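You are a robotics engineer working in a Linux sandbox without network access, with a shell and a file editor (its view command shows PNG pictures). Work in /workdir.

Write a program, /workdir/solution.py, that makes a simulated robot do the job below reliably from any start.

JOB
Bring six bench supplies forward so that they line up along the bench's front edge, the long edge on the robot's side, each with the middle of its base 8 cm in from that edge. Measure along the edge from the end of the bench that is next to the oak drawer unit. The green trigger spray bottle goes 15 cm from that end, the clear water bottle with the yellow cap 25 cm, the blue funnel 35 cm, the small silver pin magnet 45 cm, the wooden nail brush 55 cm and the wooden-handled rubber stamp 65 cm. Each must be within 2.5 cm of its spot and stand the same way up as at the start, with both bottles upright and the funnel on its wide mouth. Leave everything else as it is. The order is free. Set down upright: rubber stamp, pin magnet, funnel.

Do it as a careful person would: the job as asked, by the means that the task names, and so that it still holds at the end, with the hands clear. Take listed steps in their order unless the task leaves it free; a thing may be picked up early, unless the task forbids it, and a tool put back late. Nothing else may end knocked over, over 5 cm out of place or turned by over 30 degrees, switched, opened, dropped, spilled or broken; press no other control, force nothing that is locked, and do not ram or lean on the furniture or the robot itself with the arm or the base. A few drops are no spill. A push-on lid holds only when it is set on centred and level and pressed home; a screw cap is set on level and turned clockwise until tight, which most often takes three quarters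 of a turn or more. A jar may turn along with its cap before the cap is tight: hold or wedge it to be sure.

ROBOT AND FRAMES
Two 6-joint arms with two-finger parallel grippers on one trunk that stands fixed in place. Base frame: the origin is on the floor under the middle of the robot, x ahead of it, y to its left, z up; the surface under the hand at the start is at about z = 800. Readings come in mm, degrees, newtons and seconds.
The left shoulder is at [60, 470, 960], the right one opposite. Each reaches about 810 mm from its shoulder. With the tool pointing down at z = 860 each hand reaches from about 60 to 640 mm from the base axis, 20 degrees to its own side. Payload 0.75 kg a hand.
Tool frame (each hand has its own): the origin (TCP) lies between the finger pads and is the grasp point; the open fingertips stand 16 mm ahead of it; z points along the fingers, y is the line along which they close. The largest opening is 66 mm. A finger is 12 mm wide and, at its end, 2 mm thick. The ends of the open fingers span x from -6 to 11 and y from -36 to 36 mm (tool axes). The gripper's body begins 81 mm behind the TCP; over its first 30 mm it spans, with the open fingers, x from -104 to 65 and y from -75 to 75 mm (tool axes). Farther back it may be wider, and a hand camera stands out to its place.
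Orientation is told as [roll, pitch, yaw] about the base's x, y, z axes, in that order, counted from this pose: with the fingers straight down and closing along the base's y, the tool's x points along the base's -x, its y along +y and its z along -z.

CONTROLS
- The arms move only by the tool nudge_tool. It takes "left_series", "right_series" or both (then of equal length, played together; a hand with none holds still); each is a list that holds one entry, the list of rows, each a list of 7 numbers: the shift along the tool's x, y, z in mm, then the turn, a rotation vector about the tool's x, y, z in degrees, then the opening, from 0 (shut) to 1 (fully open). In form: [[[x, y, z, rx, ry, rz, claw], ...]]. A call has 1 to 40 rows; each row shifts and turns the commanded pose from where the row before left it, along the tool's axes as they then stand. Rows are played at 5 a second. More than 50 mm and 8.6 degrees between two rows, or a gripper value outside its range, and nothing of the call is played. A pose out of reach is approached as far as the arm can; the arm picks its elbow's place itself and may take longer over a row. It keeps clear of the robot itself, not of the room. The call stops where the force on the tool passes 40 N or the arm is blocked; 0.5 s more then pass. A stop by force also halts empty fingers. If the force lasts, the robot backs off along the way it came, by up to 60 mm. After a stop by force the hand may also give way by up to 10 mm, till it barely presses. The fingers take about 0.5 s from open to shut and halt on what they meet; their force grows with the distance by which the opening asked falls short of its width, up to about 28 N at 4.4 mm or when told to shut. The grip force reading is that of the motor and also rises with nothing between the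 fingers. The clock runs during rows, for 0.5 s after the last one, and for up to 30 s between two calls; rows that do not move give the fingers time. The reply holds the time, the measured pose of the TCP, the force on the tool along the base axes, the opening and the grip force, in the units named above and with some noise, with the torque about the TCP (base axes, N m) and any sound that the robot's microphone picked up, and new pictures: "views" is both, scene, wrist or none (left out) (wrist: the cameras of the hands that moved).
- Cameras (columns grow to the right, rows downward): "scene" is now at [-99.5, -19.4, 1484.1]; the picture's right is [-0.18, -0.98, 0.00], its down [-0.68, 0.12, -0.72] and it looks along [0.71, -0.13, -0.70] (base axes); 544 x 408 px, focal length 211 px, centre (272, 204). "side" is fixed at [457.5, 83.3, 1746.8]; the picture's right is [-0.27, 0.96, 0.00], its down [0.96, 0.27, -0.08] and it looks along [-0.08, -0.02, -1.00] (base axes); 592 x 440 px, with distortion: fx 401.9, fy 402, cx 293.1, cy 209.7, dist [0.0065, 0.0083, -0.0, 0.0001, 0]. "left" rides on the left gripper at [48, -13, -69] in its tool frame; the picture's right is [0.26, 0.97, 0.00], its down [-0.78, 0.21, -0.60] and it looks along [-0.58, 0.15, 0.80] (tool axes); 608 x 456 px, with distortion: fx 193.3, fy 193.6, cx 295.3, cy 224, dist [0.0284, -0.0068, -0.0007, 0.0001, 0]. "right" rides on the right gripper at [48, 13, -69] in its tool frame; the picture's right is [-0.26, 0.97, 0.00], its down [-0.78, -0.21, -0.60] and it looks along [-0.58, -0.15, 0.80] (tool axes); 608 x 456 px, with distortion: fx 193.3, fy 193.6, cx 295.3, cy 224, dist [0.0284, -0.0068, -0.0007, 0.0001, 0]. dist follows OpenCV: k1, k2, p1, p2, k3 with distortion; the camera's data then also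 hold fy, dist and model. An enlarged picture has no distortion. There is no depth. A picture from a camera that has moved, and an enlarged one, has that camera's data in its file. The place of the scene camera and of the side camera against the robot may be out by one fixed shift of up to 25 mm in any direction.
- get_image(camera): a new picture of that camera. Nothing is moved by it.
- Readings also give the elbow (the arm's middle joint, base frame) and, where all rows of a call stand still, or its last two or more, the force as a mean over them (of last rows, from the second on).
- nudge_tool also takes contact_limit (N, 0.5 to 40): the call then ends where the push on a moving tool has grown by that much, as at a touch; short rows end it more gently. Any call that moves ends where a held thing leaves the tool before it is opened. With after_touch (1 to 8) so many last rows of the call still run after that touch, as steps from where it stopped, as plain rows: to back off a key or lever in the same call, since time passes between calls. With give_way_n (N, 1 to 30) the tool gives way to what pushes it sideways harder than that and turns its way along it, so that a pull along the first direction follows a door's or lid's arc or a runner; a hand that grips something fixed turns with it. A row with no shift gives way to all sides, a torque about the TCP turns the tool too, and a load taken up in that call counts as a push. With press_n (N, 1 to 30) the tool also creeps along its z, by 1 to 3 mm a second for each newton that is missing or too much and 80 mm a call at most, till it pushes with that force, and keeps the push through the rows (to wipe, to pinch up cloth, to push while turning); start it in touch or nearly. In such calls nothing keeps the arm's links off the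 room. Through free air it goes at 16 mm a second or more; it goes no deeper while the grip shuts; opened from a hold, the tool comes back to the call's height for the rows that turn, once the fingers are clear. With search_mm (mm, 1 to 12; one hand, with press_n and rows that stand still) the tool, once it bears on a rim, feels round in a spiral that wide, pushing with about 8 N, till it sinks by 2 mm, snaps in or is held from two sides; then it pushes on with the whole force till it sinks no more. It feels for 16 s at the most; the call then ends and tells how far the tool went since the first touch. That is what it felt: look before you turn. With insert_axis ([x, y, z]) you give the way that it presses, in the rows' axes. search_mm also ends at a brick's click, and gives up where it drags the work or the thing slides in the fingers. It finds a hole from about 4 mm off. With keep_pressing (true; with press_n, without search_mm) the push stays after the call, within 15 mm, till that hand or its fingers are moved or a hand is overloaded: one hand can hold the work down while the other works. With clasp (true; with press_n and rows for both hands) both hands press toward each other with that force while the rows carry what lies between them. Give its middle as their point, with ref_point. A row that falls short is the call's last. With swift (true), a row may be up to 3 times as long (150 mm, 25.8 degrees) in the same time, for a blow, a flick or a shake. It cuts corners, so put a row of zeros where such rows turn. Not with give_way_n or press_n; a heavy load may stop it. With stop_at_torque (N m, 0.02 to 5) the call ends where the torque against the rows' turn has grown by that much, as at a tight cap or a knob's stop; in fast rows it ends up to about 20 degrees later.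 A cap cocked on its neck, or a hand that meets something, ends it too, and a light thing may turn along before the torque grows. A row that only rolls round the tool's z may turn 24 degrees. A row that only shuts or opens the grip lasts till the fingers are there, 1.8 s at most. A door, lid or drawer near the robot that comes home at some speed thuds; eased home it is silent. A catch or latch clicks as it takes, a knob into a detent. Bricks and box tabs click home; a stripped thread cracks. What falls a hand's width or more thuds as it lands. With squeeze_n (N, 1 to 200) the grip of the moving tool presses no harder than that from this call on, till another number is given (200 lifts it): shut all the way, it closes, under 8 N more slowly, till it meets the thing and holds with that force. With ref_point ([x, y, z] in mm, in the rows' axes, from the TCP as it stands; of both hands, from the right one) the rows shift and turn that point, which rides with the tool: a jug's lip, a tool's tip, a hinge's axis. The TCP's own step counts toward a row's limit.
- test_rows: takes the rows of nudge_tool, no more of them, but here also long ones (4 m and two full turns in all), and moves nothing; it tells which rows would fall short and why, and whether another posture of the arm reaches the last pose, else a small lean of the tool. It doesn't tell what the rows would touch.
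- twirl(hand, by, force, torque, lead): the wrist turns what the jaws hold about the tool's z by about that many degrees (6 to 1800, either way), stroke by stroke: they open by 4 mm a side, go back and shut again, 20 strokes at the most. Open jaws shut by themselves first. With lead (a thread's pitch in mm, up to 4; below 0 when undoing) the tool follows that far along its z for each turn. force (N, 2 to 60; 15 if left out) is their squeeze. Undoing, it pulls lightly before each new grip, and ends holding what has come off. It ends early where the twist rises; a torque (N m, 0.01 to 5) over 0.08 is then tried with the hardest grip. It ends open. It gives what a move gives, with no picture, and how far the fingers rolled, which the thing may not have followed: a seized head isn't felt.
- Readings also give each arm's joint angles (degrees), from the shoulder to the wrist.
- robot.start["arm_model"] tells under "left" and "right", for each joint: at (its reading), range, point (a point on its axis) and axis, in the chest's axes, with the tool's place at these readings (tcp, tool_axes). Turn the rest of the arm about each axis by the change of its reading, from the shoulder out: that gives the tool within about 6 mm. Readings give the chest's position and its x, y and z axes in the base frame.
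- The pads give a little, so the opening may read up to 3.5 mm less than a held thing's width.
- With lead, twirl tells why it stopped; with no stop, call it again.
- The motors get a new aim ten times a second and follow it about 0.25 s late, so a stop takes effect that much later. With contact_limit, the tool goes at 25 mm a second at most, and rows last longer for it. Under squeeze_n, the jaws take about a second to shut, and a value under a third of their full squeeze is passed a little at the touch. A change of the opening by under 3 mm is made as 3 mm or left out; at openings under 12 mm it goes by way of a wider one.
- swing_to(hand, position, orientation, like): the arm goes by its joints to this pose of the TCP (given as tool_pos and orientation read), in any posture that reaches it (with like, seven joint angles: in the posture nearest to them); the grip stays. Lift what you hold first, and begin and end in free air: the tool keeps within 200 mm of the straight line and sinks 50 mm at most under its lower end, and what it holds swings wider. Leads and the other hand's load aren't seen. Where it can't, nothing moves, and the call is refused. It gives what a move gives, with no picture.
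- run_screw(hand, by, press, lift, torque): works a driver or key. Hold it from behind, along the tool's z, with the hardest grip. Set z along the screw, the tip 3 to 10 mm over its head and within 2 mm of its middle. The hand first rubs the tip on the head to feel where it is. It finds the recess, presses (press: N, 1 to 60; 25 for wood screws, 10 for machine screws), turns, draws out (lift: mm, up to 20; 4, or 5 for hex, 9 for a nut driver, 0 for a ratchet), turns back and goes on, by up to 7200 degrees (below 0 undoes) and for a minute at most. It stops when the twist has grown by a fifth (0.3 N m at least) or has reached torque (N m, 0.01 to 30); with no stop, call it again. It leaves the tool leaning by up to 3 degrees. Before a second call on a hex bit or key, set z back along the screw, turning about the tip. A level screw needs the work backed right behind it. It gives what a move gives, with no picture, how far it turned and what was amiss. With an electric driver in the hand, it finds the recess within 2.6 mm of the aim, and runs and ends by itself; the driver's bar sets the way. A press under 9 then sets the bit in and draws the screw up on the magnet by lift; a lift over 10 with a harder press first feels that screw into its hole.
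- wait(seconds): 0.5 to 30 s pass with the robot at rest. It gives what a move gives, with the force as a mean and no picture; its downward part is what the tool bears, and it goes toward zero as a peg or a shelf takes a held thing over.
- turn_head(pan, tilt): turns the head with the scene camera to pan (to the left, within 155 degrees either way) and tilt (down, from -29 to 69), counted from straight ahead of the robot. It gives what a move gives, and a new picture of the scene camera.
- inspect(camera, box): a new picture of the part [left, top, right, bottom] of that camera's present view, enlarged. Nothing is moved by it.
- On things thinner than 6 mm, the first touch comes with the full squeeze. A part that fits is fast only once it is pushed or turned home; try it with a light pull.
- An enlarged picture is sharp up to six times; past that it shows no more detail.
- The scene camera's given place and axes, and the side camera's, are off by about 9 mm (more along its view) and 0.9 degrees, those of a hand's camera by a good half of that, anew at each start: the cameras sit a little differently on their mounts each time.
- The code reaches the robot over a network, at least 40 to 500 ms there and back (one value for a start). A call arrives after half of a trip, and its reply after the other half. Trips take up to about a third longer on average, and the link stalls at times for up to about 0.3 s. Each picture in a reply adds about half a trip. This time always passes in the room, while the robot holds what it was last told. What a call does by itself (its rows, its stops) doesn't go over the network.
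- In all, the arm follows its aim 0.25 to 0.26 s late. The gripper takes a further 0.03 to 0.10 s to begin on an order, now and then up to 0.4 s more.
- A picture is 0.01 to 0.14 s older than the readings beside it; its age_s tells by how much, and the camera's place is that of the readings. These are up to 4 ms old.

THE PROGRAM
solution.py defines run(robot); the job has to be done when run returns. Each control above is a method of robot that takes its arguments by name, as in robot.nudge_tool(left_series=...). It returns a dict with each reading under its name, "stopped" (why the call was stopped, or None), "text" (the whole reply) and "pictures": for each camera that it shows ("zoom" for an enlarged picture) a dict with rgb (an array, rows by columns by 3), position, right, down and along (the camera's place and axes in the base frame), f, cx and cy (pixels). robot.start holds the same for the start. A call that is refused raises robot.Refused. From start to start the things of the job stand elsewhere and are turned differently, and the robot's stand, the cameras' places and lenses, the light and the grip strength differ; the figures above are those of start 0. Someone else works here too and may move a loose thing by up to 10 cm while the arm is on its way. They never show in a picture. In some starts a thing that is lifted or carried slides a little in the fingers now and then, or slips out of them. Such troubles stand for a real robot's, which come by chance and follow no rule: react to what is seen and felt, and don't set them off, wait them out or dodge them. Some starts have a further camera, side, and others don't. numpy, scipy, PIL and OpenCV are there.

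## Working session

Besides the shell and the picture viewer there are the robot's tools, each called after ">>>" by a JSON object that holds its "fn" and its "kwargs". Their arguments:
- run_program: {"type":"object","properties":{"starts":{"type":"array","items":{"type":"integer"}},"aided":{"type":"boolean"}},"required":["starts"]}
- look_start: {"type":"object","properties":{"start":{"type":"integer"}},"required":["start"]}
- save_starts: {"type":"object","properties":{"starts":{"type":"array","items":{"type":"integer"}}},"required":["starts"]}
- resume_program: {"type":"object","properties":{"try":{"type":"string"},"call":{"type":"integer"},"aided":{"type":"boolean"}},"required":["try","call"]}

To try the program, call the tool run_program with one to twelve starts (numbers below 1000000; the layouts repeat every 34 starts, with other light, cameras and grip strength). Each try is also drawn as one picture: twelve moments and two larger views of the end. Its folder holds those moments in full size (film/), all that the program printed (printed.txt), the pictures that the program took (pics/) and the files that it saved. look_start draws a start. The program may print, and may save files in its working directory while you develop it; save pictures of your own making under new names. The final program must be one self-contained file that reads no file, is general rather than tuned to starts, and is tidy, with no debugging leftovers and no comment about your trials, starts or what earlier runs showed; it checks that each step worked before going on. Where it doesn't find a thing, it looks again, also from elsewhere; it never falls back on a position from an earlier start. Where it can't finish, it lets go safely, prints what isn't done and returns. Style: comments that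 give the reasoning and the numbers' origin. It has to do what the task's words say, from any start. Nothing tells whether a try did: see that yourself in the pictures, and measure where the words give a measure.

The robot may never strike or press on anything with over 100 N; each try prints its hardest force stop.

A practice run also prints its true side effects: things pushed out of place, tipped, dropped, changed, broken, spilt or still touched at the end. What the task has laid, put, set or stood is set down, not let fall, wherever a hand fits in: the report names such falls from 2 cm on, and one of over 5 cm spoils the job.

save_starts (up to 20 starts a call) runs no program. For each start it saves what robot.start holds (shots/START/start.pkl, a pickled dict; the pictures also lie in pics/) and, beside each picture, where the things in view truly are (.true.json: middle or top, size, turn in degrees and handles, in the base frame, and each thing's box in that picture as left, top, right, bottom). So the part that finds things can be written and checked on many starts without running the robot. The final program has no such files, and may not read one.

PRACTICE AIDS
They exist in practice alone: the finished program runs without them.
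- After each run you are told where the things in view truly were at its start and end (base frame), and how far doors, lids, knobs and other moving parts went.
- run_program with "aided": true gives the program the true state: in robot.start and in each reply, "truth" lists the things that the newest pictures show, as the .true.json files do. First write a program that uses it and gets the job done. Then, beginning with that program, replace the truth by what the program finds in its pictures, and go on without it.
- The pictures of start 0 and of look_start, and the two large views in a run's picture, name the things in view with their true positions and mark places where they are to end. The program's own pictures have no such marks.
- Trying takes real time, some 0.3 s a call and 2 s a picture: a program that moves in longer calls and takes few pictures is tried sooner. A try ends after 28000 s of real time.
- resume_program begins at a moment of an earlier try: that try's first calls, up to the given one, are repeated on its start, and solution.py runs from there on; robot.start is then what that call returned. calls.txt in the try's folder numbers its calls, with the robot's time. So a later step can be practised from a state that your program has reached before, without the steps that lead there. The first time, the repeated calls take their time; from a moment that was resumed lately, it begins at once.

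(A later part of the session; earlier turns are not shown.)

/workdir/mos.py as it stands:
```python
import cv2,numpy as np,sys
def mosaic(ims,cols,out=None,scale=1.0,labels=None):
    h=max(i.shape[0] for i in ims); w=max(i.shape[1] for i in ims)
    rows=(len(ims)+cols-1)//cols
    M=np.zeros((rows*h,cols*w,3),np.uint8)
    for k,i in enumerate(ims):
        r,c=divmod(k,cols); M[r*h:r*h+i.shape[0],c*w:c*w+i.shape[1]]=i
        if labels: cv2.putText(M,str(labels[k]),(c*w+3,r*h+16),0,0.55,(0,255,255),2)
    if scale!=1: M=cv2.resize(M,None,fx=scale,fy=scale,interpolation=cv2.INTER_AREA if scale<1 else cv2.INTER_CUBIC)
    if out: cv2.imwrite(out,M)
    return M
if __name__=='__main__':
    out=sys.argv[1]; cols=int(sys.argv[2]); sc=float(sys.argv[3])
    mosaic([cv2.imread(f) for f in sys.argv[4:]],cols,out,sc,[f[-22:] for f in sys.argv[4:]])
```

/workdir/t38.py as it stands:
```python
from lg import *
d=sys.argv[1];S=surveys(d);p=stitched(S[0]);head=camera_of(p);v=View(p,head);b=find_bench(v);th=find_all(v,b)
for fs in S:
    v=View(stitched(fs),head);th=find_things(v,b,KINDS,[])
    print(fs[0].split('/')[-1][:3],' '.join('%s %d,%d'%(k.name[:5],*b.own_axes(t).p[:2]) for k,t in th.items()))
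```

```bash
cd /workdir && sed -n 1,620p solution.py
```

```text
"""Line up six bench supplies along the front edge of the bench.

The head camera maps the bench: outlines of simple solid models are fitted to enlarged
pictures.  The same fit, in a hand's own camera, tells where that hand truly is, which the
joint readings give only to some degrees.  A planner chooses the order, the hand and the lean of
each grip.  Every step is checked, and after every move the bench is mapped anew.

Units are mm, degrees and N.  Rotation vectors inside fits are in radians.
"""
import collections
import contextlib
import itertools

import cv2
import numpy as np
from scipy.linalg import block_diag
from scipy.spatial import ConvexHull, cKDTree
from scipy.spatial.transform import Rotation

TOP = 800.0                     # the bench top; the map takes it as exact
UP = np.array([0.0, 0.0, 1.0])
EDGE_IN = 80.0                  # from the task: every base this far in from the front edge


class Trouble(Exception):
    """A step did not work; the hand has to let go, withdraw and look again."""


class Stopped(Trouble):
    """The robot has cut a move short."""


# ------------------------------------------------------------------ rotations

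def about(axis, degrees):
    """Rotation matrices about the x, y or z axis (0, 1, 2), for an angle or an array of them."""
    a = np.radians(np.asarray(degrees, float))
    i, j = (axis + 1) % 3, (axis + 2) % 3
    R = np.zeros(a.shape + (3, 3))
    R[..., axis, axis] = 1
    R[..., i, i] = R[..., j, j] = np.cos(a)
    R[..., j, i], R[..., i, j] = np.sin(a), -np.sin(a)
    return R


def turn(vector):
    return Rotation.from_rotvec(vector).as_matrix()


def vector_of(R):
    return Rotation.from_matrix(R).as_rotvec()


def flip(R):
    return np.swapaxes(R, -1, -2)


def wrap(degrees):
    return (degrees + 180) % 360 - 180


def ramp(x, zero, one):
    return np.clip((x - zero) / (one - zero), 0, 1)


def spread(mm, degrees):
    """Covariance of a pose from the deviations of its place and of its turn, per axis."""
    return np.diag(np.r_[np.ones(3) * mm, np.radians(np.ones(3) * degrees)] ** 2) + 1e-12 * np.eye(6)


# ------------------------------------------------------------------ the things
# Each thing is a list of (colour, points) whose convex hulls make up its solid, with the origin
# in the middle of its base.  The sizes were measured on enlarged pictures of the things.

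def rings(*levels, n=24, power=2.0):
    """Level rings (z, radius[, radius along y[, middle's x]]); a higher power squares them."""
    t = np.arange(n) * 2 * np.pi / n
    k = (abs(np.cos(t)) ** power + abs(np.sin(t)) ** power) ** (-1 / power)
    points = []
    for z, rx, *more in levels:
        ry, x = (more + [0])[:2] if more else (rx, 0)
        points.append(np.c_[x + rx * k * np.cos(t), ry * k * np.sin(t), np.full(n, z)])
    return np.vstack(points)


def slab(*corners):
    """A solid that is symmetric in y, from its corners (x, half width, z)."""
    return np.array([(x, side * w, z) for x, w, z in corners for side in (-1, 1)], float)


def thin(points, cell):
    return points[np.unique(np.round(points / cell), axis=0, return_index=True)[1]]


def skin(parts, cell=10.0):
    """Points about a cell apart on the surface of a solid, for judging clearances."""
    points = []
    for _, corners in parts:
        for triangle in corners[ConvexHull(corners).simplices]:
            n = int(np.ptp(triangle, axis=0).max() / (cell / 2)) + 1
            mix = np.array([(i, j, n - i - j) for i in range(n + 1) for j in range(n + 1 - i)]) / n
            points.append(mix @ triangle)
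    return thin(np.vstack(points), cell)


class Kind:
    """What is known of one of the six things, and how it is gripped.

    parts: the solid; the first part is searched for by its colour, a part with none only hides.
    along: its spot, from the end of the bench.   give: how far beyond that it is aimed.
    period: the turn after which it looks the same.
    height, width: of the gripped place, on its axis.   flat: gripped on the faces across its y.
    least: the credit that a find needs, between what the thing and what look-alikes earn.
    """

    def __init__(self, name, along, period, height, width, parts, give=0, flat=False, heavy=False, least=0.5):
        self.name, self.along, self.give, self.period = name, along, give, period
        self.height, self.width, self.parts = height, width, parts
        self.flat, self.heavy, self.least = flat, heavy, least
        self.skin = skin(parts)
        self.opening = min(width + 30, 62)      # 12 to 15 mm of play for each finger
        self.squeeze = 28 if heavy else 20      # a full bottle needs the whole grip force
        # A thing may slip.  A light one then has to fall as little as the arm's sag of up to 8 mm
        # allows; a bottle has to get clear of the fingers, or they would drag it over by its top.
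        self.clearance = 35.0 if heavy else 14.0


# The spots are the task's, except that the funnel (115 mm across) and the water bottle (64 mm)
# would stand only 10 mm apart there: they and their neighbours give way by up to 6 of the 25 mm
# allowed.  The spray bottle is held by its head, well behind the trigger, and the magnet so high
# that the fingertips stay above its wider base.
KINDS = [
    Kind("spray bottle", along=150, give=-5, period=360, height=208, width=25, flat=True, heavy=True, parts=[
        ("green", np.vstack([rings((0, 38, 24), (10, 40, 26), (80, 40, 26), n=32, power=2.5),
                             rings((100, 33, 23), (137, 14, 13))])),
        ("green", rings((137, 13), (163, 13), n=16)),
        ("orange", rings((163, 16.5), (181, 16.5))),
        ("orange", rings((181, 11), (196, 11), n=16)),
        ("white", slab((-45, 11, 204), (-45, 9, 226), (-12, 12, 195), (15, 12, 193), (24, 9, 224), (32, 12, 211))),
        ("white", slab((15, 12, 193), (32, 12, 211), (39, 11, 188), (33, 11, 184))),
        ("orange", slab((-59, 7.5, 208), (-59, 7.5, 223), (-45, 7.5, 208), (-45, 7.5, 223))),
        ("orange", slab((-47, 7, 178), (-40, 7, 178), (-44, 7, 201), (-35, 7, 201))),
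        ("orange", slab((-47, 7, 178), (-40, 7, 178), (-44, 7, 157), (-40, 7, 157)))]),
    Kind("water bottle", along=250, give=-3, period=0, height=207, width=32, heavy=True, parts=[
        ("yellow", rings((198, 15.8), (215, 15.8), (217, 14))),
        ("clear", rings((0, 28), (14, 31.5), (128, 32.5), (158, 24), (198, 11))),
        (None, rings((196, 16.5), (198, 16.5)))]),
    Kind("funnel", along=350, give=6, period=360, height=100, width=15, parts=[
        ("blue", rings((0, 57.2), (5, 57.2), (71.5, 8.7), n=36)),
        ("blue", rings((71.5, 8.7), (125, 5.9), n=16)),
        ("blue", rings((0, 16, 10, 61.5), (2, 16, 10, 61.5), n=12))]),
    Kind("rubber stamp", along=650, period=180, height=60, width=32, parts=[
        ("wood", rings((37.5, 7.8), (52.6, 14.1), (61.2, 16.2), (69.4, 14.2), (75, 9.5), (78, 3))),
        ("wood", rings((15, 7.8), (37.5, 7.8), n=16)),
        ("wood", rings((5, 31, 15.5), (15, 31, 15.5), n=48, power=14)),
        (None, rings((0, 29, 14), (5, 29, 14), n=16, power=14))]),
    Kind("nail brush", along=550, period=180, height=25, width=36, flat=True, least=0.74, parts=[
        ("wood", rings((16.3, 47.2, 18), (31.4, 47.2, 18), (34, 46, 15.7), n=48, power=6)),
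        (None, rings((0, 41, 13), (16.3, 41, 13), n=16, power=6))]),
    Kind("pin magnet", along=450, give=3, period=0, height=28, width=15, least=0.6, parts=[
        ("steel", rings((3, 10.8), (4.5, 10.8), (8.5, 4.2))),
        ("steel", rings((22.5, 6.5), (24, 7.5), (26, 7.5))),
        (None, rings((0, 10), (3, 10))),        # its upright sides mirror the bench
        (None, rings((8.5, 4), (22.5, 4), n=12))]),
]

# The bench top, from its near corner by the drawer unit: x runs inward, y along the front edge.
# It comes in squares along those two edges, so that a camera above it sees some of them whole.
SQUARE = np.array([(x, y, 0.0) for x in (0, 160) for y in (0, 160)])
FRONT_SQUARES = [("top", SQUARE + (0, y, 0)) for y in range(160, 960, 160)]
END_SQUARES = [("top", SQUARE + (x, 0, 0)) for x in range(160, 640, 160)]
BENCH = [("top", SQUARE)] + FRONT_SQUARES + END_SQUARES
PLATE = 36.0            # its thickness

# One finger in the tool's axes, y counted from its pad: the wedge at its end, whose straight edges
# were measured in the hand's camera, and the bulk behind it, which only hides things.
FINGER = [
    ("finger", np.array([(7.2, 0, 16), (-2.7, 0, 16), (27.4, 6.6, -55), (-27, 6.6, -55),
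                         (17, 20.9, -31.9), (-12, 20.9, -31.9)])),
    (None, np.array([(x, y, z) for y, z in ((19, -27), (33, -31), (40, -45), (32, -62), (5, -62))
                     for x in (-22, 3 - 0.45 * z)]))]


class Body:
    """A solid, a camera or a hand at a pose in the map."""

    def __init__(self, p, R, parts=(), kind=None):
        self.p, self.R, self.kind = np.array(p, float), np.array(R, float), kind
        self.parts = kind.parts if kind else parts

    def copy(self):
        return Body(self.p, self.R, self.parts, self.kind)

    def place(self, points):
        return points @ self.R.T + self.p

    def carry(self, rider):
        """A body that is given in this one's axes, in the map's."""
        return Body(self.place(rider.p), self.R @ rider.R, rider.parts, rider.kind)

    def own_axes(self, other):
        """A body of the map, in this one's axes."""
        return Body((other.p - self.p) @ self.R, self.R.T @ other.R, other.parts, other.kind)

    def offset_from(self, other):
        return np.r_[self.p - other.p, vector_of(self.R @ other.R.T)]

    @property
    def yaw(self):
        return np.degrees(np.arctan2(self.R[1, 0] - self.R[0, 1], self.R[0, 0] + self.R[1, 1]))

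    @property
    def lean(self):
        return np.degrees(np.arccos(np.clip(self.R[2, 2], -1, 1)))

    @property
    def points(self):
        return self.place(self.kind.skin)


ORIGIN = Body(np.zeros(3), np.eye(3))


def fingers(opening):
    return [Body([0, side * opening / 2, 0], np.diag([1, side, 1]), FINGER) for side in (1, -1)]


# ------------------------------------------------------------------ pictures

def likeness(logs, colour):
    """How much each pixel looks like a colour, 0 to 1, from the logarithms of red, green, blue.

    Ratios of the channels do not change with brightness.  The limits lie between the values of
    the thing and those of the red-brown bench, with room for the cameras' colour casts.
    """
    red, green, blue = logs
    a, b = red - green, green - blue
    if colour == "blue":
        return ramp(b, -0.1, -0.3) * ramp(a, 0.05, -0.1)
    if colour == "green":
        return ramp(a, -0.05, -0.25) * ramp(b, 0, 0.15)
    if colour == "yellow":
        pale = 1 - 0.75 * ramp(green, 5.35, 5.55)       # overexposure washes the colour out
        return ramp((b - a) / pale, 0.15, 0.35) * ramp(a, -0.2, -0.05) * ramp(a, 0.5, 0.35) * ramp(green, 3.6, 4.0)
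    if colour == "orange":
        return ramp(b - a, 0.05, 0.25) * ramp(a, 0, 0.1) * ramp(b, 0.35, 0.5)
    if colour == "wood":
        warm = np.maximum(ramp(b, 0.05, 0.14), 0.8 * ramp(green, 5.45, 5.53))      # or washed out
        return warm * ramp(a - b, 0.2, 0.05) * ramp(a, 0.5, 0.4) * ramp(a, -0.13, -0.06) * ramp(green, 4.2, 4.7)
    if colour == "white":
        return ramp(np.hypot(a, b), 0.25, 0.12) * ramp(green, 4.6, 5)
    if colour == "steel":
        return ramp(abs(a + b), 0.6, 0.15)      # greyer still than the sheen on the bench
    if colour == "clear":
        return ramp(abs(a + b), 0.6, 0.3)
    if colour == "finger":
        return ramp(green, 4.9, 4.6) * np.maximum(ramp(a, 0.45, 0.3), ramp(red, 4.3, 4.0))
    bench = ramp(a, 0.3, 0.45) * ramp(a - b, -0.2, 0.0)
    if colour == "top":     # a falls by about 0.2 to the plate's front face, and again to the floor
        usual = np.median(a[bench > 0.9]) if bench.max() > 0.9 else 0.6
        return ramp(a, usual - 0.36, usual - 0.02)
    return bench


def camera_of(picture):
    axes = np.array([picture["right"], picture["down"], picture["along"]], float).T
    return Body(picture["position"], turn(vector_of(axes)))


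class View:
    """A picture without distortion, from a camera that rides on a carrier at a mount.

    The riders, in the carrier's axes, move with the camera and hide what lies behind them.
    """

    def __init__(self, picture, carrier, mount=ORIGIN, riders=()):
        self.carrier, self.mount, self.riders = carrier, mount, riders
        self.rgb, self.f = np.ascontiguousarray(picture["rgb"]), picture["f"]
        self.centre = np.array([picture["cx"], picture["cy"]]) - 0.5
        if picture.get("dist") is not None:
            lens = [np.array([[self.f, 0, self.centre[0]], [0, fy, self.centre[1]], [0, 0, 1]])
                    for fy in (picture["fy"], self.f)]
            self.rgb = cv2.undistort(self.rgb, lens[0], np.array(picture["dist"], float), None, lens[1])
        self.size = np.array(self.rgb.shape[1::-1])
        self.logs = cv2.split(np.log(cv2.GaussianBlur(self.rgb.astype(np.float32), (0, 0), 0.7) + 10))
        self.maps = {}

    @property
    def camera(self):
        return self.carrier.carry(self.mount)

    def colour(self, name):
        if name not in self.maps:
            self.maps[name] = likeness(self.logs, name)
        return self.maps[name]

    def project(self, points):
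        """Pixels and depths of points of the map."""
        camera = self.camera
        c = (points - camera.p) @ camera.R
        return c[..., :2] / np.maximum(c[..., 2:], 5) * self.f + self.centre, c[..., 2]

    def on_level(self, pixels, z):
        """Where the rays through pixels meet the level z."""
        camera = self.camera
        rays = np.insert((np.asarray(pixels, float) - self.centre) / self.f, 2, 1, axis=-1) @ camera.R.T
        return camera.p + rays * (z - camera.p[2]) / np.minimum(rays[..., 2:], -1e-3)

    def pick(self, image, pixels):
        """The values of an image at pixels; those outside take the border's."""
        at = np.clip(np.round(pixels).astype(int), 0, self.size - 1)
        return image[at[..., 1], at[..., 0]]

    def inside(self, pixels, border=5):
        return ((pixels > border) & (pixels < self.size - 1 - border)).all(-1)


def stitch(tiles):
    """One picture from enlarged tiles of the same view."""
    corners = -np.array([(tile["cx"], tile["cy"]) for tile in tiles])
    origin = corners.min(0)
    at = np.round(corners - origin).astype(int)
    h, w = tiles[0]["rgb"].shape[:2]
    rgb = np.zeros((at[:, 1].max() + h, at[:, 0].max() + w, 3), np.uint8)
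    for tile, (x, y) in zip(tiles, at):
        rgb[y:y + h, x:x + w] = tile["rgb"]
    return dict(tiles[0], rgb=rgb, cx=-origin[0], cy=-origin[1])


# ------------------------------------------------------------------ fitting outlines

def render(view, bodies):
    """The parts in view, far ones first, and an image of their numbers (255: none)."""
    drawn = []
    for body in list(bodies) + [view.carrier.carry(rider) for rider in view.riders]:
< truncated lines 336-342 >
...rawn.append((distance, body, colour, points[hull], pixels[hull], depth[hull]))
    drawn.sort(key=lambda part: -part[0])
    labels = np.full(view.size[::-1], 255, np.uint8)
    for number, part in enumerate(drawn):
        cv2.fillConvexPoly(labels, np.round(part[4] * 8).astype(np.int32), number, 8, 3)
    return drawn, labels


def outline(view, bodies, wanted=None, step=3.0):
    """Samples of the visible outlines: (body, colour, points, pixels, outward normals) per part."""
    drawn, labels = render(view, bodies)
    found = []
    for number, (_, body, colour, points, pixels, depth) in enumerate(drawn):
        if colour is None or (wanted is not None and body not in wanted):
            continue
        sides = np.roll(pixels, -1, 0) - pixels
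        lengths = np.linalg.norm(sides, axis=1)
        ends = np.r_[0, np.cumsum(lengths)]
        s = np.arange(step / 2, ends[-1], step)
        i = np.searchsorted(ends, s, "right") - 1
        j, t = (i + 1) % len(pixels), (s - ends[i]) / lengths[i]
        at = pixels[i] + sides[i] * t[:, None]
        normals = np.c_[sides[i, 1], -sides[i, 0]] / lengths[i, None]
        t = (t / depth[j] / (t / depth[j] + (1 - t) / depth[i]))[:, None]     # perspective
        on = points[i] * (1 - t) + points[j] * t
        # An edge shows only where its own part lies inside, and nothing nearer or alike outside.
        own, masks = np.zeros(256, bool), np.zeros(256, bool)
        for other, part in enumerate(drawn):
            own[other] = part[2] == colour and part[1] is body
            masks[other] = part[2] == colour or other > number
        keep = view.inside(at) & own[view.pick(labels, at - 2 * normals)]
        for out in (2, 4):
            keep &= ~masks[view.pick(labels, at + out * normals)]
        local = (on - body.p) @ body.R
        if colour == "top":             # only the front edge and the end are edges of the bench
            keep &= (local[:, 0] < 1) | (local[:, 1] < 1)
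        if colour == "finger":          # the wedge's back runs into the rest of the finger
            keep &= local[:, 2] > -45
        if keep.any():
            found.append((body, colour, on[keep], at[keep], normals[keep]))
    return found


def nearest_edges(view, colour, pixels, normals, reach):
    """For each sample: how far out the colour ends in the picture, and how clearly (0 to 1)."""
    s = np.arange(-reach - 4, reach + 4.5)
    line = (pixels[:, None] + s[:, None] * normals[:, None]).astype(np.float32)
    like, rgb = (cv2.remap(image, line, None, cv2.INTER_LINEAR, borderMode=cv2.BORDER_REPLICATE)
                 .astype(np.float32) for image in (view.colour(colour), view.rgb))
    i, row = np.arange(3, len(s) - 3), np.arange(len(pixels))
    drop = np.clip(sum(like[:, i - k] - like[:, i + k] for k in (1, 2, 3)) / 3, 0, 1)
    slope = np.linalg.norm(rgb[:, i + 1] - rgb[:, i - 1] + (rgb[:, i + 2] - rgb[:, i - 2]) / 2, axis=2)
    merit = drop * np.sqrt(slope) * (1 - 0.4 * (s[i] / (reach + 1)) ** 2)
    best = merit[:, 1:-1].argmax(1) + 1
    for _ in range(2):      # the colour picks the edge; the steepest slope places it
        here = slope[row, best]
        best += np.where(slope[row, best + 1] > here, 1, np.where(slope[row, best - 1] > here, -1, 0))
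        best = np.clip(best, 1, len(i) - 2)
    low, mid, high = (slope[row, best + k] for k in (-1, 0, 1))
    fraction = np.clip((high - low) / 2 / np.maximum(2 * mid - low - high, 1e-3), -0.7, 0.7)
    return s[i][best] + fraction, np.clip(2 * drop[row, best], 0, 1) * ramp(mid, 10, 40)


def best_shift(view, samples, radius):
    """The shift in the picture that best lays outlines on their colours, and its mean merit."""
    if not samples:
        return np.zeros(2), 0.0
    steps = np.linspace(-radius, radius, 2 * int(min(radius / 1.5, 20)) + 1)
    shifts = np.stack(np.meshgrid(steps, steps), -1).reshape(-1, 2)
    thin = 1 + sum(len(part[3]) for part in samples) // 150
    merit, count = np.zeros(len(shifts)), 0
    for _, colour, _, pixels, normals in samples:
        at, out = pixels[::thin] + shifts[:, None], normals[::thin]
        for gap in (2, 4):
            like = view.colour(colour)
            merit += (view.pick(like, at - gap * out) - view.pick(like, at + gap * out)).sum(1)
            count += len(out)
    merit *= 1 - 0.15 * (shifts ** 2).sum(1) / radius ** 2
    return shifts[merit.argmax()], merit.max() / count


def fit(scenes, loose, reaches=(8, 5, 3, 3), shift=None, expected=None):
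    """Moves the loose bodies and carriers {body: covariance} till the outlines meet the pictures.

    Each scene is a view and the bodies in it.  It is a robust Gauss-Newton fit that searches ever
    less far (reaches, px); with shift, a first step follows that shift of the picture.  Returns
    the remaining covariances.
    """
    slots = {body: slice(6 * k, 6 * k + 6) for k, body in enumerate(loose)}
    before = [(expected or {}).get(body, body).copy() for body in loose]
    prior = np.zeros((6 * len(loose),) * 2)
    for body, slot in slots.items():
        prior[slot, slot] = np.linalg.inv(loose[body])
    normal = prior
    for reach in ((None,) if shift is not None else ()) + tuple(reaches):
        rows, gaps, weights = [], [], []
        for view, bodies in scenes:
            camera = view.camera
            wanted = None if view.carrier in slots else slots
            for body, colour, points, pixels, normals in outline(view, bodies, wanted):
                gap, weight = (nearest_edges(view, colour, pixels, normals, reach) if reach
                               else (normals @ shift, np.full(len(pixels), 0.1)))
                c = (points - camera.p) @ camera.R
                g = np.c_[normals, -(normals * c[:, :2]).sum(1) / c[:, 2]] * view.f / c[:, 2:] @ camera.R.T
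                row = np.zeros((len(g), len(prior)))
                for mover, sign in ((body, 1), (view.carrier, -1)):
                    if mover in slots:
                        row[:, slots[mover]] = sign * np.c_[g, np.cross(points - mover.p, g)]
                # Neighbouring samples err alike, so a long outline counts for less per sample.
                rows.append(row), gaps.append(gap), weights.append(weight * 8 / (len(g) + 20))
        if not rows:
            break
        A, gap, weight = np.vstack(rows), np.concatenate(gaps), np.concatenate(weights)
        pull = prior @ np.concatenate([body.offset_from(old) for body, old in zip(loose, before)])
        x = np.zeros(len(prior))
        for scale in (reach, reach / 2, max(reach / 4, 1.2)) if reach else (1e3,):
            w = weight / (1 + ((gap - A @ x) / scale) ** 2) ** 2
            normal = A.T @ (A * w[:, None]) + prior
            x = np.linalg.solve(normal, A.T @ (w * gap) - pull)
        for body, slot in slots.items():
            body.p, body.R = body.p + x[slot][:3], turn(x[slot][3:]) @ body.R
    covariance = np.linalg.inv(normal)
    return {body: covariance[slot, slot] for body, slot in slots.items()}


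def agreement(view, bodies, body):
    """The share of a body's visible outline that the picture bears out, and the samples' number."""
    good = [np.zeros(0)]
    for _, colour, _, pixels, normals in outline(view, bodies, [body], 2.0):
        gap, weight = nearest_edges(view, colour, pixels, normals, 4)
        good.append(ramp(weight, 0.1, 0.5) * ramp(abs(gap), 3.0, 1.2))
    good = np.concatenate(good)
    return good.sum() / (len(good) + 3), len(good)


def filling(view, bodies, body):
    """The shares of a body's visible area that show its own colours and bare bench; the area."""
    drawn, labels = render(view, bodies)
    own, bare, area = 0.0, 0.0, 1.0
    for number, (_, owner, colour, _, pixels, _) in enumerate(drawn):
        if owner is body and colour not in (None, "clear"):
            (x0, y0), (x1, y1) = np.maximum([pixels.min(0), pixels.max(0) + 1], 0).astype(int)
            box = np.s_[y0:y1, x0:x1]
            mask = labels[box] == number
            own += view.colour(colour)[box][mask].sum()
            bare += view.colour("bench")[box][mask].sum()
            area += mask.sum()
    return own / area, bare / area, area


# ------------------------------------------------------------------ finding the bench and the things

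STANDING = spread([15, 15, 0], [0, 0, 20])      # a thing on the bench can only slide and turn
FIELD = np.array([[10, 10], [540, 900]])        # the part of the bench that the arms can reach


def rim(points, axis, levels):
    """The least coordinate on one axis of those points that lie at each level of the other."""
    return np.array([points[abs(points[:, 1 - axis] - level) < 3, axis].min(initial=1e4) for level in levels])


def snap_edge(view, bench, axis, edge):
    """Shifts the bench along one of its axes to where its colour begins most clearly on an edge."""
    shifts, way = np.arange(-45, 46.0), bench.R[:, axis]
    pixels = view.project(bench.place(np.array(edge)) + shifts[:, None, None] * way)[0]
    level = view.pick(view.colour("top"), pixels).mean(1)
    bench.p += way * shifts[3:-3][(level[6:] - level[:-6]).argmax()]


def find_bench(view):
    """The bench's corner next to the drawer unit, from the largest red-brown patch; or None."""
    mask = (cv2.GaussianBlur(view.colour("top"), (0, 0), 2) > 0.55).astype(np.uint8)
    _, labels, stats, _ = cv2.connectedComponentsWithStats(cv2.morphologyEx(mask, cv2.MORPH_OPEN, np.ones((7, 7))))
    if len(stats) < 2:
        return None
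    pixels = np.argwhere(labels[::2, ::2] == 1 + stats[1:, cv2.CC_STAT_AREA].argmax())[:, ::-1] * 2
    patch = view.on_level(pixels, TOP)
    # Sheen and grain fray the patch, so each edge is laid through the middle of many points of its rim.
    near, steps = patch[(patch[:, 0] + patch[:, 1]).argmin()], np.arange(40, 640, 30)
    front = rim(patch - near, 0, steps)
    R = about(2, np.degrees(np.median(np.arctan2(front[:10] - front[10:], steps[10:] - steps[:10]))))
    corner = [np.median(rim((patch - near) @ R, axis, steps[:count])) for axis, count in ((0, 20), (1, 12))]
    bench = Body(near + R[:, :2] @ corner, R, BENCH)
    fit([(view, [bench])], {bench: spread([20, 20, 0], [0, 0, 3])}, (20, 12, 8))
    # The line found may be either edge of the plate's front face: lay both on the picture at once.
    snap_edge(view, bench, 0, [(0, y, z) for y in range(30, 600, 3) for z in (0, -PLATE)])
    snap_edge(view, bench, 1, [(x, 0, 0) for x in range(30, 400, 3)])
    fit([(view, [bench])], {bench: spread([5, 5, 0], [0, 0, 1])}, (6, 4))
    return bench


def edges_agree(view, bench):
    """Whether the picture bears out both the front edge and the end, each on its own."""
    edges = [Body(bench.p, bench.R, squares) for squares in (FRONT_SQUARES, END_SQUARES)]
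    return min(agreement(view, [edge], edge)[0] for edge in edges) > 0.35


def in_field(bench, points):
    local = ((points - bench.p) @ bench.R)[..., :2]
    return ((local > FIELD[0]) & (local < FIELD[1])).all(-1)


def cloud(things):
    """The surface points of things, and one far below the bench so that there is always one."""
    return np.vstack([[0, 0, 0]] + [thing.points for thing in things])


def gap_between(points, others):
    return cKDTree(others).query(points)[0].min()


def credit(view, others, thing):
    """0 to 1: how well a thing at this pose explains the picture; a hidden part earns little."""
    share, seen = agreement(view, others + [thing], thing)
    whole = sum(len(part[3]) for part in outline(view, [thing], step=2.0))
    own = filling(view, others + [thing], thing)[0]
    return share * ramp(own, 0.1, 0.6) * ramp(seen / max(whole, 1), 0.1, 0.55)


def colour_peaks(view, bench, kind, others, count=10):
    """Pixels where a patch like the first part of a thing lies that no other thing accounts for."""
    colour, corners = kind.parts[0]
    depth = view.project(bench.place(FIELD.mean(0) @ np.eye(2, 3)))[1]
    width = np.sort(np.ptp(corners, axis=0))[1:].mean() * view.f / max(depth, 200)
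    like, (drawn, labels) = view.colour(colour).copy(), render(view, others)
    for number, (_, _, own, *_) in enumerate(drawn):
        mask = labels == number
        like[mask] *= 1 - view.colour(own)[mask] if own else 0
    small = cv2.resize(like, None, fx=0.5, fy=0.5, interpolation=cv2.INTER_AREA)
    blob = cv2.GaussianBlur(small, (0, 0), width / 8) - cv2.GaussianBlur(small, (0, 0), width / 2.5)
    peaks = np.argwhere((blob == cv2.dilate(blob, np.ones((int(width / 3) | 1,) * 2))) & (blob > 0.05))
    peaks = peaks[np.argsort(-blob[tuple(peaks.T)])][:, ::-1] * 2 + 0.5
    return peaks[in_field(bench, view.on_level(peaks, TOP + corners[:, 2].mean()))][:count], width


def best_turn(view, others, thing):
    """Turns a thing on its spot till it covers most of its own colours and least of any other."""
    def merit(R):
        turned = Body(thing.p, R, kind=thing.kind)
        own, _, area = filling(view, others + [turned], turned)
        return area * (own - 0.5)
    thing.R = max(about(2, np.arange(0, max(thing.kind.period, 1), 12)) @ thing.R, key=merit)


def refit(view, others, thing, radius, freedom):
    """A thing as it fits best within radius pixels of where it is expected, and its credit."""
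    seen = thing.copy()
    shift = best_shift(view, outline(view, others + [seen], [seen]), radius)[0]
    fit([(view, others + [seen])], {seen: freedom}, (6, 4, 3), shift)
    return seen, credit(view, others, seen)


def sunk(view, others, thing):
    """How far below its believed place a picture clearly shows a thing that hangs in the fingers."""
    drops, credits = (0, 8, 16, 24, 32), []
    for drop in drops:
        lower = Body(thing.p - drop * UP, thing.R, kind=thing.kind)
        fit([(view, others + [lower])], {lower: spread(2.5, 1.5)}, (5, 3))
        credits.append(credit(view, others, lower))
    return drops[np.argmax(credits)] if max(credits) > max(credits[0] + 0.2, 0.4) else 0


def find_thing(view, bench, kind, others):
    """The best pose of a thing in a picture and its credit: every colour patch, at every turn."""
    peaks, width = colour_peaks(view, bench, kind, others, 25 if kind.parts[0][0] == "steel" else 8)
    middle = kind.parts[0][1].mean(0)
    guesses = []
    for peak, yaw in itertools.product(peaks, np.arange(0, max(kind.period, 1), 22.5)):
        R = bench.R @ about(2, yaw)
        thing = Body(view.on_level(peak, TOP + middle[2]) - R @ middle, R, kind=kind)
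        shift, merit = best_shift(view, outline(view, [thing]), max(width / 2.5, 6))
        guesses.append((merit, thing, shift))
    best, best_credit = None, 0.0
    for _, thing, shift in sorted(guesses, key=lambda guess: -guess[0])[:8]:
        fit([(view, others + [thing])], {thing: STANDING}, (6, 4, 3), shift)
        earned = credit(view, others, thing)
        if earned > best_credit and gap_between(thing.points, cloud(others)) > 3:
            best, best_credit = thing, earned
    if best:
```

```bash
cd /workdir && sed -n 620,720p solution.py; echo ......; sed -n 1255,1574p solution.py
```

```text
    if best:
        best_turn(view, others, best)
        fit([(view, others + [best])], {best: STANDING}, (4, 3))
        best_credit = credit(view, others, best)
    return best, best_credit


def find_clutter(view, bench, things):
    """Points above the parts of the bench that show neither bare wood nor one of the six things."""
    known = cv2.dilate((render(view, things)[1] < 255).astype(np.uint8), np.ones((21, 21)))
    foreign = ((cv2.GaussianBlur(view.colour("bench"), (0, 0), 2) < 0.3) & (known == 0)).astype(np.uint8)
    foreign = cv2.morphologyEx(foreign, cv2.MORPH_OPEN, np.ones((13, 13)))
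    grid = bench.place(np.mgrid[20:FIELD[1, 0]:15, 20:FIELD[1, 1]:15, 0:1].reshape(3, -1).T)
    pixels = view.project(grid)[0]
    feet = grid[view.inside(pixels) & (view.pick(foreign, pixels) > 0)]
    return np.vstack([[0, 0, 0], feet + 25 * UP, feet + 55 * UP])       # as high as the trays


def find_things(view, bench, kinds, known):
    """{kind: thing} for those found.  A second round knows which things hide or touch which."""
    found = {}
    for kind in 2 * list(kinds):
        others = list(known) + [thing for thing in found.values() if thing.kind is not kind]
        before = credit(view, others, found[kind]) if kind in found else 0
        if before < 0.8:
            thing, earned = find_thing(view, bench, kind, others)
            if earned > max(kind.least, before):
                found[kind] = thing
    return found


def find_all(view, bench):
    """Finds the things; their known sizes and the bench's square corner correct the camera's place."""
    told = {view.carrier: view.carrier.copy()}
    for _ in range(2):      # what a misplaced camera has let slip is found the second time
        things = find_things(view, bench, KINDS, [])
        bodies = [bench, *things.values()]
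        loose = {body: spread([30, 30, 0], [0, 0, 20]) for body in bodies}
        fit([(view, bodies)], {view.carrier: spread(15, 0.7), **loose}, (8, 6, 4, 3, 3), expected=told)
    return things


# ------------------------------------------------------------------ the arms
# A pose of a hand is (x, y, z, heading, tilt) in the map: the fingers lean forward from straight
# down by the tilt, toward the heading, and always close along a level line.

# The links, as the robot's arm model gives them; the upper arm is cranked by 60 mm.
UPPER, CRANK, FORE, HAND = np.hypot(300, 60), np.degrees(np.arctan2(60, 300)), 300.0, 200.0
FULL_OPENING = 66.0
STRETCHED = 440.0       # from the shoulder to the wrist: beyond this the elbow's lever shrinks fast
BACKWARD, FORWARD, STILL = range(3)     # how a joint has last turned


def axes_of(poses):
    return about(2, poses[..., 3]) @ about(1, 180 - poses[..., 4])


def polar(shoulder, poses):
    """Poses as the arm has them: the wrist's bearing and reach, z, the heading from that bearing, the tilt."""
    x, y = np.moveaxis((poses[..., :3] - HAND * axes_of(poses)[..., 2] - shoulder)[..., :2], -1, 0)
    bearing = np.degrees(np.arctan2(y, x))
    return np.stack([bearing, np.hypot(x, y), poses[..., 2], poses[..., 3] - bearing, poses[..., 4]], -1)


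def from_polar(shoulder, places):
    poses = places + places[..., :1] * np.eye(5)[3]
    wrist = shoulder + about(2, places[..., 0])[..., 0] * places[..., 1:2]
    poses[..., :2] = (wrist + HAND * axes_of(poses)[..., 2])[..., :2]
    return poses


def chain(shoulder, q):
    """The tool's place and axes at joint angles q, and a point and the axis of each joint."""
    q = np.moveaxis(q, -1, 0)
    swing = about(2, q[0])
    elbow = shoulder + UPPER * (swing @ about(1, q[1] + CRANK))[..., 2]
    fore = swing @ about(1, q[1] + q[2])
    wrist = elbow + FORE * fore[..., 2]
    rolled = fore @ about(2, q[3])
    R = rolled @ about(1, q[4]) @ about(2, q[5])
    points = np.stack(np.broadcast_arrays(shoulder, shoulder, elbow, wrist, wrist, wrist), -2)
    axes = np.stack([swing[..., 2], swing[..., 1], swing[..., 1], fore[..., 2], rolled[..., 1], R[..., 2]], -2)
    return wrist + HAND * R[..., 2], R, points, axes


def reach_of(q):
    """How far the wrist is out from the shoulder, seen from above."""
    return UPPER * np.sin(np.radians(q[..., 1] + CRANK)) + FORE * np.sin(np.radians(q[..., 1] + q[..., 2]))


def joints_for(shoulder, p, R):
    """The joint angles (elbow up) for poses of the tool, and the wrist's way from the shoulder."""
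    wrist = p - HAND * R[..., 2] - shoulder
    stretch = np.linalg.norm(wrist, axis=-1)
    d = np.clip(stretch, 50, UPPER + FORE - 1)
    swing = np.degrees(np.arctan2(wrist[..., 1], wrist[..., 0]))
    line = np.degrees(np.arccos(wrist[..., 2] / stretch))
    upper = line - np.degrees(np.arccos((UPPER ** 2 + d ** 2 - FORE ** 2) / (2 * UPPER * d))) - CRANK
    fore = line + np.degrees(np.arccos((FORE ** 2 + d ** 2 - UPPER ** 2) / (2 * FORE * d)))
    M = flip(about(2, swing) @ about(1, fore)) @ R
    hand = np.degrees([np.arctan2(M[..., 1, 2], M[..., 0, 2]), np.arccos(np.clip(M[..., 2, 2], -1, 1)),
......
    def move_aside(self, thing):
        """A move to a free place that blocks no spot and from which the thing's own is in reach."""
        others = self.others(thing, self.unfinished)
        taken = np.vstack([cloud(others + self.others(thing, frozenset())), self.clutter])[:, :2]
        places = self.bench.place(np.array([(x, y, 0.0) for x in range(80, 400, 35) for y in range(100, 800, 35)]))
        room = cKDTree(taken).query(places[:, :2])[0] - np.linalg.norm(thing.kind.skin[:, :2], axis=1).max()
        places = places[(room > 15) & (np.linalg.norm(places - thing.p, axis=1) > 60)]
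        take, goal = self.sites[thing][0].among(others)[0], self.ends[thing].p
        put = self.sites[thing][1].base.reshape(take.shape)
        costs = []
        for place in places:
            here = np.array([strain(arm, all_grips(thing.kind, place)) for arm in self.arms]).reshape(take.shape)
            costs.append(pairings(self.arms, thing.kind, take, thing.p, here, place).min()
                         + pairings(self.arms, thing.kind, here, place, put, goal).min()
                         + (np.linalg.norm(place - thing.p) + np.linalg.norm(place - goal)) / 500)
        moves = [self.move_to(thing, Site(self.arms, Body(places[k], thing.R, kind=thing.kind), self.clutter, False))
                 for k in np.argsort(costs)[:5] if costs[k] < NEVER]
        return min(filter(None, moves), key=lambda move: move.cost, default=None)


# ------------------------------------------------------------------ the job

# Corners of the room in which the arms can work, with the height of a bottle at its far side.
WORKROOM = np.array([(190, -440, TOP), (190, 520, TOP), (780, 560, TOP), (780, -420, TOP),
                     (720, -330, TOP + 230), (720, 150, TOP + 230)])
# Poses of the left hand, above the bottles, from which its camera overlooks the bench.
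OUTLOOKS = np.array([(400, 210, 1105, -30, 25), (540, 380, 1105, -35, 35), (430, 40, 1105, -20, 35)], float)
ALLOWED = 25.0          # from the task
GOOD_ENOUGH = 17.0      # leaves room for twice the map's error of about 4 mm
MOST_MOVES, MOST_FAILURES = 25, 6       # in all, and for one thing


class Job:
    def __init__(self, robot):
        self.robot = robot
        self.arms = [Arm(robot, "left"), Arm(robot, "right")]
        self.bench, self.things, self.clutter = None, {}, np.zeros((1, 3))
        self.unseen = list(KINDS)       # not shown standing by the last survey, nor by a look since
        self.bare = {}          # for each thing, the share of its place that then looked like bare bench
        self.failures = {kind: [] for kind in KINDS}        # the grips of moves that were given up
        self.plain = None       # the head camera's whole view, at the place that the robot tells
        self.head = None        # that camera in the map

    # -------------------------------------------------------------- the head's map

    def bodies(self, *without):
        return [self.bench] + [thing for thing in self.things.values() if thing not in without]

    def head_view(self, zoom):
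        """An enlarged view of the arms' workroom, from tiles that overlap by 4 pixels."""
        size = self.plain.size
        pixels = self.plain.project(WORKROOM)[0].clip(0, size)
        tile, low = size // zoom, pixels.min(0)
        counts = np.ceil((pixels.max(0) - low - 4) / (tile - 4)).clip(1).astype(int)
        low = np.minimum(low, size - 4 - counts * (tile - 4)).clip(0).astype(int)
        corners = [low + (tile - 4) * step for step in np.ndindex(*counts)]
        replies = [self.robot.inspect(camera="scene", box=np.r_[corner, corner + tile].tolist()) for corner in corners]
        return View(stitch([reply["pictures"]["zoom"] for reply in replies]), self.head)

    def first_survey(self):
        """Makes the map.  Every spot is measured from the bench's edges, so both have to be sure."""
        for pan in (5, -15, 25):
            picture = self.robot.turn_head(pan=pan, tilt=48)["pictures"]["scene"]
            self.plain, self.head = View(picture, camera_of(picture)), camera_of(picture)
            view = self.head_view(4)
            self.bench = find_bench(view)
            things = find_all(view, self.bench) if self.bench else {}
            if self.bench and edges_agree(view, self.bench):
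                self.things = things
                return self.survey(view)
        raise Trouble("the bench's corner by the drawer unit was not found")

    def search(self, view):
        """Looks all over a picture for the things that are not accounted for."""
        known = [thing for kind, thing in self.things.items() if kind not in self.unseen]
        found = find_things(view, self.bench, self.unseen, known)
        self.things.update(found)
        self.unseen = [kind for kind in self.unseen if kind not in found]

    def survey(self, view=None):
        """Brings the map up to date, with both arms at rest."""
        view = view or self.head_view(4)
        self.unseen = list(KINDS)
        for kind, thing in list(self.things.items()):
            seen, earned = refit(view, self.bodies(thing), thing, 14, spread([6, 6, 0], [0, 0, 10]))
            if earned > 0.45:       # a known place needs less credit than a new find
                self.things[kind] = seen
                self.unseen.remove(kind)
            elif filling(view, self.bodies(), thing)[1] > 0.5:      # gone, not merely hidden
                del self.things[kind]
        self.search(view)
        self.bare = {kind: filling(view, self.bodies(), thing)[1] for kind, thing in self.things.items()}
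        self.clutter = find_clutter(view, self.bench, self.bodies()[1:])

    def check_still(self):
        """Raises Trouble if bare bench shows where a thing stood.  An arm can only hide it."""
        view = self.head_view(2)
        for kind, thing in self.things.items():
            if filling(view, self.bodies(), thing)[1] > self.bare.get(kind, 1) + 0.4:
                raise Trouble(f"the {kind.name} has been moved")

    # -------------------------------------------------------------- the hands' cameras

    def find_held(self, arm, picture, riders):
        """Finds how the thing sits in the fingers: first whether it has slid down, then finely."""
        self.check_grip(arm)
        tool = arm.tool
        arm.held = arm.gripped.copy()
        arm.held.p -= UP @ tool.R * sunk(View(picture, tool, arm.mount, riders), self.bodies(), tool.carry(arm.held))
        arm.gripped = arm.held.copy()
        view = View(picture, arm.mount, riders=[arm.mount.own_axes(rider) for rider in riders])
        fit([(view, [arm.held])], {arm.held: spread([3, 1, 3], [1.5, 4, 3])}, (12, 8, 5, 3))

    def look(self, arm, target=None, first=False):
        """Finds the hand in the map, and with it the target or the thing held.  Returns the view."""
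        picture = arm.picture()
        riders = fingers(arm.width)
        if arm.held:
            self.find_held(arm, picture, riders)
            riders.append(arm.held)
        doubt = arm.misreading.come_to(arm.q)
        believed, bodies = arm.tool, [body.copy() for body in self.bodies(target)] + ([target] if target else [])
        view = View(picture, arm.tool, arm.mount, riders)
        tool, camera = view.carrier, view.camera
        # At the first look the picture may be shifted and rolled by up to three deviations.
        trials = []
        for roll in np.arange(-9, 10, 3) if first else (0,):
            twist = turn(camera.R[:, 2] * np.radians(roll))
            tool.p, tool.R = camera.p + twist @ (believed.p - camera.p), twist @ believed.R
            trials.append((*best_shift(view, outline(view, bodies), 45 if first else 18), tool.p, tool.R))
        shift, _, tool.p, tool.R = max(trials, key=lambda trial: trial[1])
        loose = {body: spread([3, 3, 0], [0, 0, 4]) for body in bodies[1:]}
        remaining = fit([(view, bodies)], {tool: doubt, **loose}, (14, 10, 7, 5, 3, 3), shift, {tool: believed})
        if target:
            # Someone may have pushed it a little; it is followed if it clearly fits better there.
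            earned = credit(view, bodies[:-1], target)
            moved, better = refit(view, bodies[:-1], target, 40, STANDING)
            if better > max(earned + 0.2, 0.5):
                target.p, target.R = moved.p, moved.R
            elif earned < 0.1 or (earned < 0.3 and filling(view, bodies, target)[0] < 0.4):
                raise Trouble(f"the {target.kind.name} is not where it was")
        arm.misreading.learn(tool.offset_from(believed), remaining[tool])
        return view

    def overlook(self, arm, outlook, first=False):
        """Looks over the bench from above, also for things that the head has not found."""
        def look_over():
            arm.anchor()
            arm.go(outlook * [1, arm.outward, 1, arm.outward, 1], 30)
            self.search(self.look(arm, first=first))
        self.attempt(arm, look_over)
        self.insist(arm, lambda: arm.go(arm.rest, 30))

    # -------------------------------------------------------------- one move

    def check_grip(self, arm):
        """The pads give by up to 3.5 mm; a grip a little off the planned height adds some more."""
        kind = arm.held.kind
        if not 0.5 * kind.width < arm.width < kind.width + 8:
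            raise Trouble(f"the fingers do not hold the {kind.name} as planned ({arm.width:.0f} mm)")

    def take(self, move):
        """Brings the open fingers round the thing and shuts them."""
        arm, thing, kind = move.arm, move.thing, move.thing.kind
        arm.anchor()
        arm.open_to(kind.opening)
        descent = max(np.flatnonzero(move.way_in[:, 2] > ABOVE_ALL - 15).max(), 1)
        arm.follow(move.way_in[:descent + 1], 30)
        self.check_still()      # while the hand is still above everything
        if descent + 1 < len(move.way_in):
            arm.follow(move.way_in[descent:], 20)
        # The nearer the hand comes, the better its camera tells the rest of the way.
        for distance, within in ((BACK_OFF, 5), (35, 3), (0, 1.5)):
            for _ in range(3):
                arm.go(backed_off(np.r_[thing.p + UP * kind.height, move.grip[3:]], distance), 8)
                arm.settle(within)
                self.look(arm, thing)
                arm.pose = backed_off(np.r_[thing.p + UP * kind.height, move.grip[3:]], distance)
                if arm.miss() < 2 * within + 2:
                    break
            arm.settle(within)
        arm.open_to(0, squeeze_n=kind.squeeze)
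        # Closing has centred the thing between the fingers, and turned a flat one into line.
        thing.R = about(2, askew(thing, arm.pose[3])) @ thing.R
        arm.held = arm.tool.own_axes(self.things.pop(kind))
        arm.held.p[1] -= arm.held.place(UP * kind.height)[1]
        arm.gripped = arm.held.copy()
        self.check_grip(arm)

    def bring(self, move):
        """Lifts the thing and carries it till its base hangs level, just over its place."""
        arm, kind = move.arm, move.thing.kind
        arm.go(np.r_[arm.pose[:2], move.way_over[0, 2:]], 8)
        arm.settle(4)
        self.look(arm)
        if (arm.tool.R @ arm.held.place(UP * kind.height))[2] < -7:       # half a light thing's clearance
            raise Trouble(f"the {kind.name} has slid in the fingers")
        self.check_still()
        arm.follow(move.way_over, 18)
        for _ in range(3):
            arm.settle(3)
            self.look(arm)
            # A thing that has swung in the fingers is tilted back, unless that is within the fit's noise.
            swung = np.degrees(np.arcsin(arm.tool.carry(arm.held).R[:, 2] @ about(2, arm.pose[3])[:, 0]))
            arm.pose[4] += swung * (abs(swung) > 4)
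            arm.pose[:3] = move.place + UP * kind.clearance - axes_of(arm.pose) @ arm.held.p
            if arm.miss() < 6 and abs(swung) <= 4:
                break
            arm.go(arm.pose, 8)
        arm.settle(2)
        self.check_grip(arm)

    def set_down(self, arm):
        """Lowers the thing held till the bench takes it over, so that the soft arm stays behind.

        In free air the hand stays within 4 mm of a short step down and 12 mm of a long one.
        """
        level = arm.tool.p[2] - (arm.tool.carry(arm.held).points[:, 2].min() - TOP)
        for above in (8, -4, -7, -10, -13):
            arm.go(np.r_[arm.pose[:2], level + above, arm.pose[3:]], 6 if above > 0 else 3, learn=False)
            behind, arm.pose[2] = arm.tool.p[2] - arm.pose[2], arm.tool.p[2]
            if behind > (12 if above > 0 else 4):
                break
            if above > 0:
                arm.settle(2)
        if behind > 8:      # it has touched early: take the push back before the fingers open
            arm.drive(arm.q[None], learn=False)

    def let_go(self, arm):
        """Enters the thing in the map where it now stands; the fingers open as the arm withdraws."""
        thing = arm.tool.carry(arm.held)
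        self.things[thing.kind] = Body([*thing.p[:2], TOP], about(2, thing.yaw), kind=thing.kind)
        arm.held, arm.opening = None, thing.kind.opening

    def withdraw(self, arm):
        arm.open_to(arm.opening, squeeze_n=200)
        if arm.pose[2] < ABOVE_ALL - 15:
            arm.go(backed_off(arm.pose, BACK_OFF), 10)
        arm.follow(free_route(arm, arm.pose, arm.rest, arm.opening, cloud(self.things.values()))[1], 28)

    def attempt(self, arm, *steps):
        """Does steps till one fails; tells whether all have worked."""
        try:
            for step in steps:
                step()
            return True
        except (Trouble, self.robot.Refused) as trouble:
            print(f"Setback: {trouble}.")
            arm.pose = arm.true_pose()
            return False

    def insist(self, arm, way_to_rest):
        """Nothing can go on while an arm is in the way, so its way to its rest is tried thrice."""
        if not any(self.attempt(arm, way_to_rest) for _ in range(3)):
            raise Trouble(f"the {arm.side} arm cannot get to its rest")

    def clear(self, arm):
        """Sets down what the hand holds, wherever that is, and brings the arm to its rest."""
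        if arm.held:
            for _ in range(3):
                if arm.width < 3 or self.attempt(arm, lambda: self.set_down(arm)):
                    break
            self.let_go(arm)
        self.insist(arm, lambda: self.withdraw(arm))

    def carry_out(self, move):
        if not self.attempt(move.arm, lambda: self.take(move), lambda: self.bring(move)):
            self.failures[move.thing.kind].append(move.grip)
        self.clear(move.arm)

    # -------------------------------------------------------------- the whole

    def off_spot(self, thing):
        return np.linalg.norm(self.bench.own_axes(thing).p[:2] - [EDGE_IN, thing.kind.along])

    def unfinished(self):
        return [thing for thing in self.things.values() if self.off_spot(thing) > GOOD_ENOUGH]

    def raise_arm(self, arm):
        """Up first, above the bottles; the hand leans meanwhile, so that the arm need not stretch."""
        x, y, z, heading, tilt = arm.pose
        arm.go(np.array([x, y, max(z, ABOVE_ALL), heading, max(tilt, 25)]), 15)
        arm.go(arm.rest, 30)

    def work(self):
        """Moves one thing at a time, each time from a fresh map, till none is left or none can be."""
        for arm in self.arms:
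            self.insist(arm, lambda: self.raise_arm(arm))
            arm.find_mount()
        self.first_survey()
        for arm in self.arms:
            self.overlook(arm, OUTLOOKS[0], first=True)
        outlooks = [(arm, outlook) for outlook in OUTLOOKS[::-1] for arm in self.arms]
        for _ in range(MOST_MOVES):
            wanted = [thing for thing in self.unfinished() if len(self.failures[thing.kind]) < MOST_FAILURES]
            planner = Planner(self.arms, self.bench, list(self.things.values()), wanted, self.clutter, self.failures)
            move = planner.next_move()
            if move:
                self.carry_out(move)
                self.survey()
            elif self.unseen and outlooks:
                self.overlook(*outlooks.pop(0))
            else:
                break

    def report(self):
        for kind in KINDS:
            if kind in self.unseen or kind not in self.things:
                print(f"Not done: the {kind.name} is not seen standing on the bench.")
            elif self.off_spot(self.things[kind]) > ALLOWED:
                print(f"Not done: the {kind.name} is {self.off_spot(self.things[kind]):.0f} mm from its spot.")


def run(robot):
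    job = Job(robot)
    try:
        job.work()
    except (Trouble, robot.Refused) as trouble:
        print(f"Stopped: {trouble}.")
    job.report()
```

```bash
cd /workdir && timeout 550 python3 t38.py 031_start8168; cat dv.py | head -50
```

```text
023 spray 207,256 water 278,339 funne 386,470 rubbe 417,630 nail  131,525 pin m 268,637
084 spray 83,143 water 278,339 funne 386,470 nail  131,525 pin m 268,637 rubbe 417,630
109 spray 83,143 water 278,339 funne 386,470 nail  143,595 pin m 268,637 rubbe 417,630
161 spray 83,143 water 278,339 funne 386,470 nail  143,595 pin m 82,454 rubbe 417,630
208 spray 83,143 water 278,339 funne 386,470 nail  81,547 pin m 82,454 rubbe 417,630
256 spray 82,143 funne 386,470 nail  81,547 pin m 82,454
301 spray 82,143 funne 386,470 rubbe 82,645 nail  81,547 pin m 82,454
351 spray 82,143 funne 80,351 rubbe 82,645 nail  81,547 pin m 82,454
import pickle,glob,json,time
from lib import *
from mos import mosaic
np.set_printoptions(precision=1,suppress=True,linewidth=200)
TN={'trigger spray bottle':'spray bottle','water bottle':'water bottle','funnel':'funnel','nail brush':'nail brush','rubber stamp':'rubber stamp','steel pin magnet':'pin magnet'}
K={k.name:k for k in KINDS};AX={'funnel':-10,'spray bottle':9.5}
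def true_things(tr):
    out={}
    for t in tr:
        if t['name'] in TN:
            n=TN[t['name']];R=about(2,t['yaw']);out[n]=Body(np.array([*t['centre'][:2],t['foot_top_z'][0]])+R[:,0]*AX.get(n,0),R,kind=K[n]);out[n].tilt=t['tilt']
        if t['name']=='laminate bench': out['bench']=Body([t['centre'][0]-540,t['centre'][1]-1100,800],np.eye(3),BENCH)
    return out
def draw(v,bodies,scale=1,col=(0,255,255)):
    im=cv2.resize(v.rgb[...,::-1],None,fx=scale,fy=scale,interpolation=cv2.INTER_CUBIC)
    for b,c,X,q,n in outline(v,bodies):
        g,w=nearest_edges(v,c,q,n,4)
        for a,ok in zip(q,(abs(g)<2)&(w>.3)): cv2.circle(im,tuple(np.round((a+.5)*scale-.5).astype(int).tolist()),1 if scale>1 else 0,(0,255,0) if ok else (255,0,255),-1)
    return im
```

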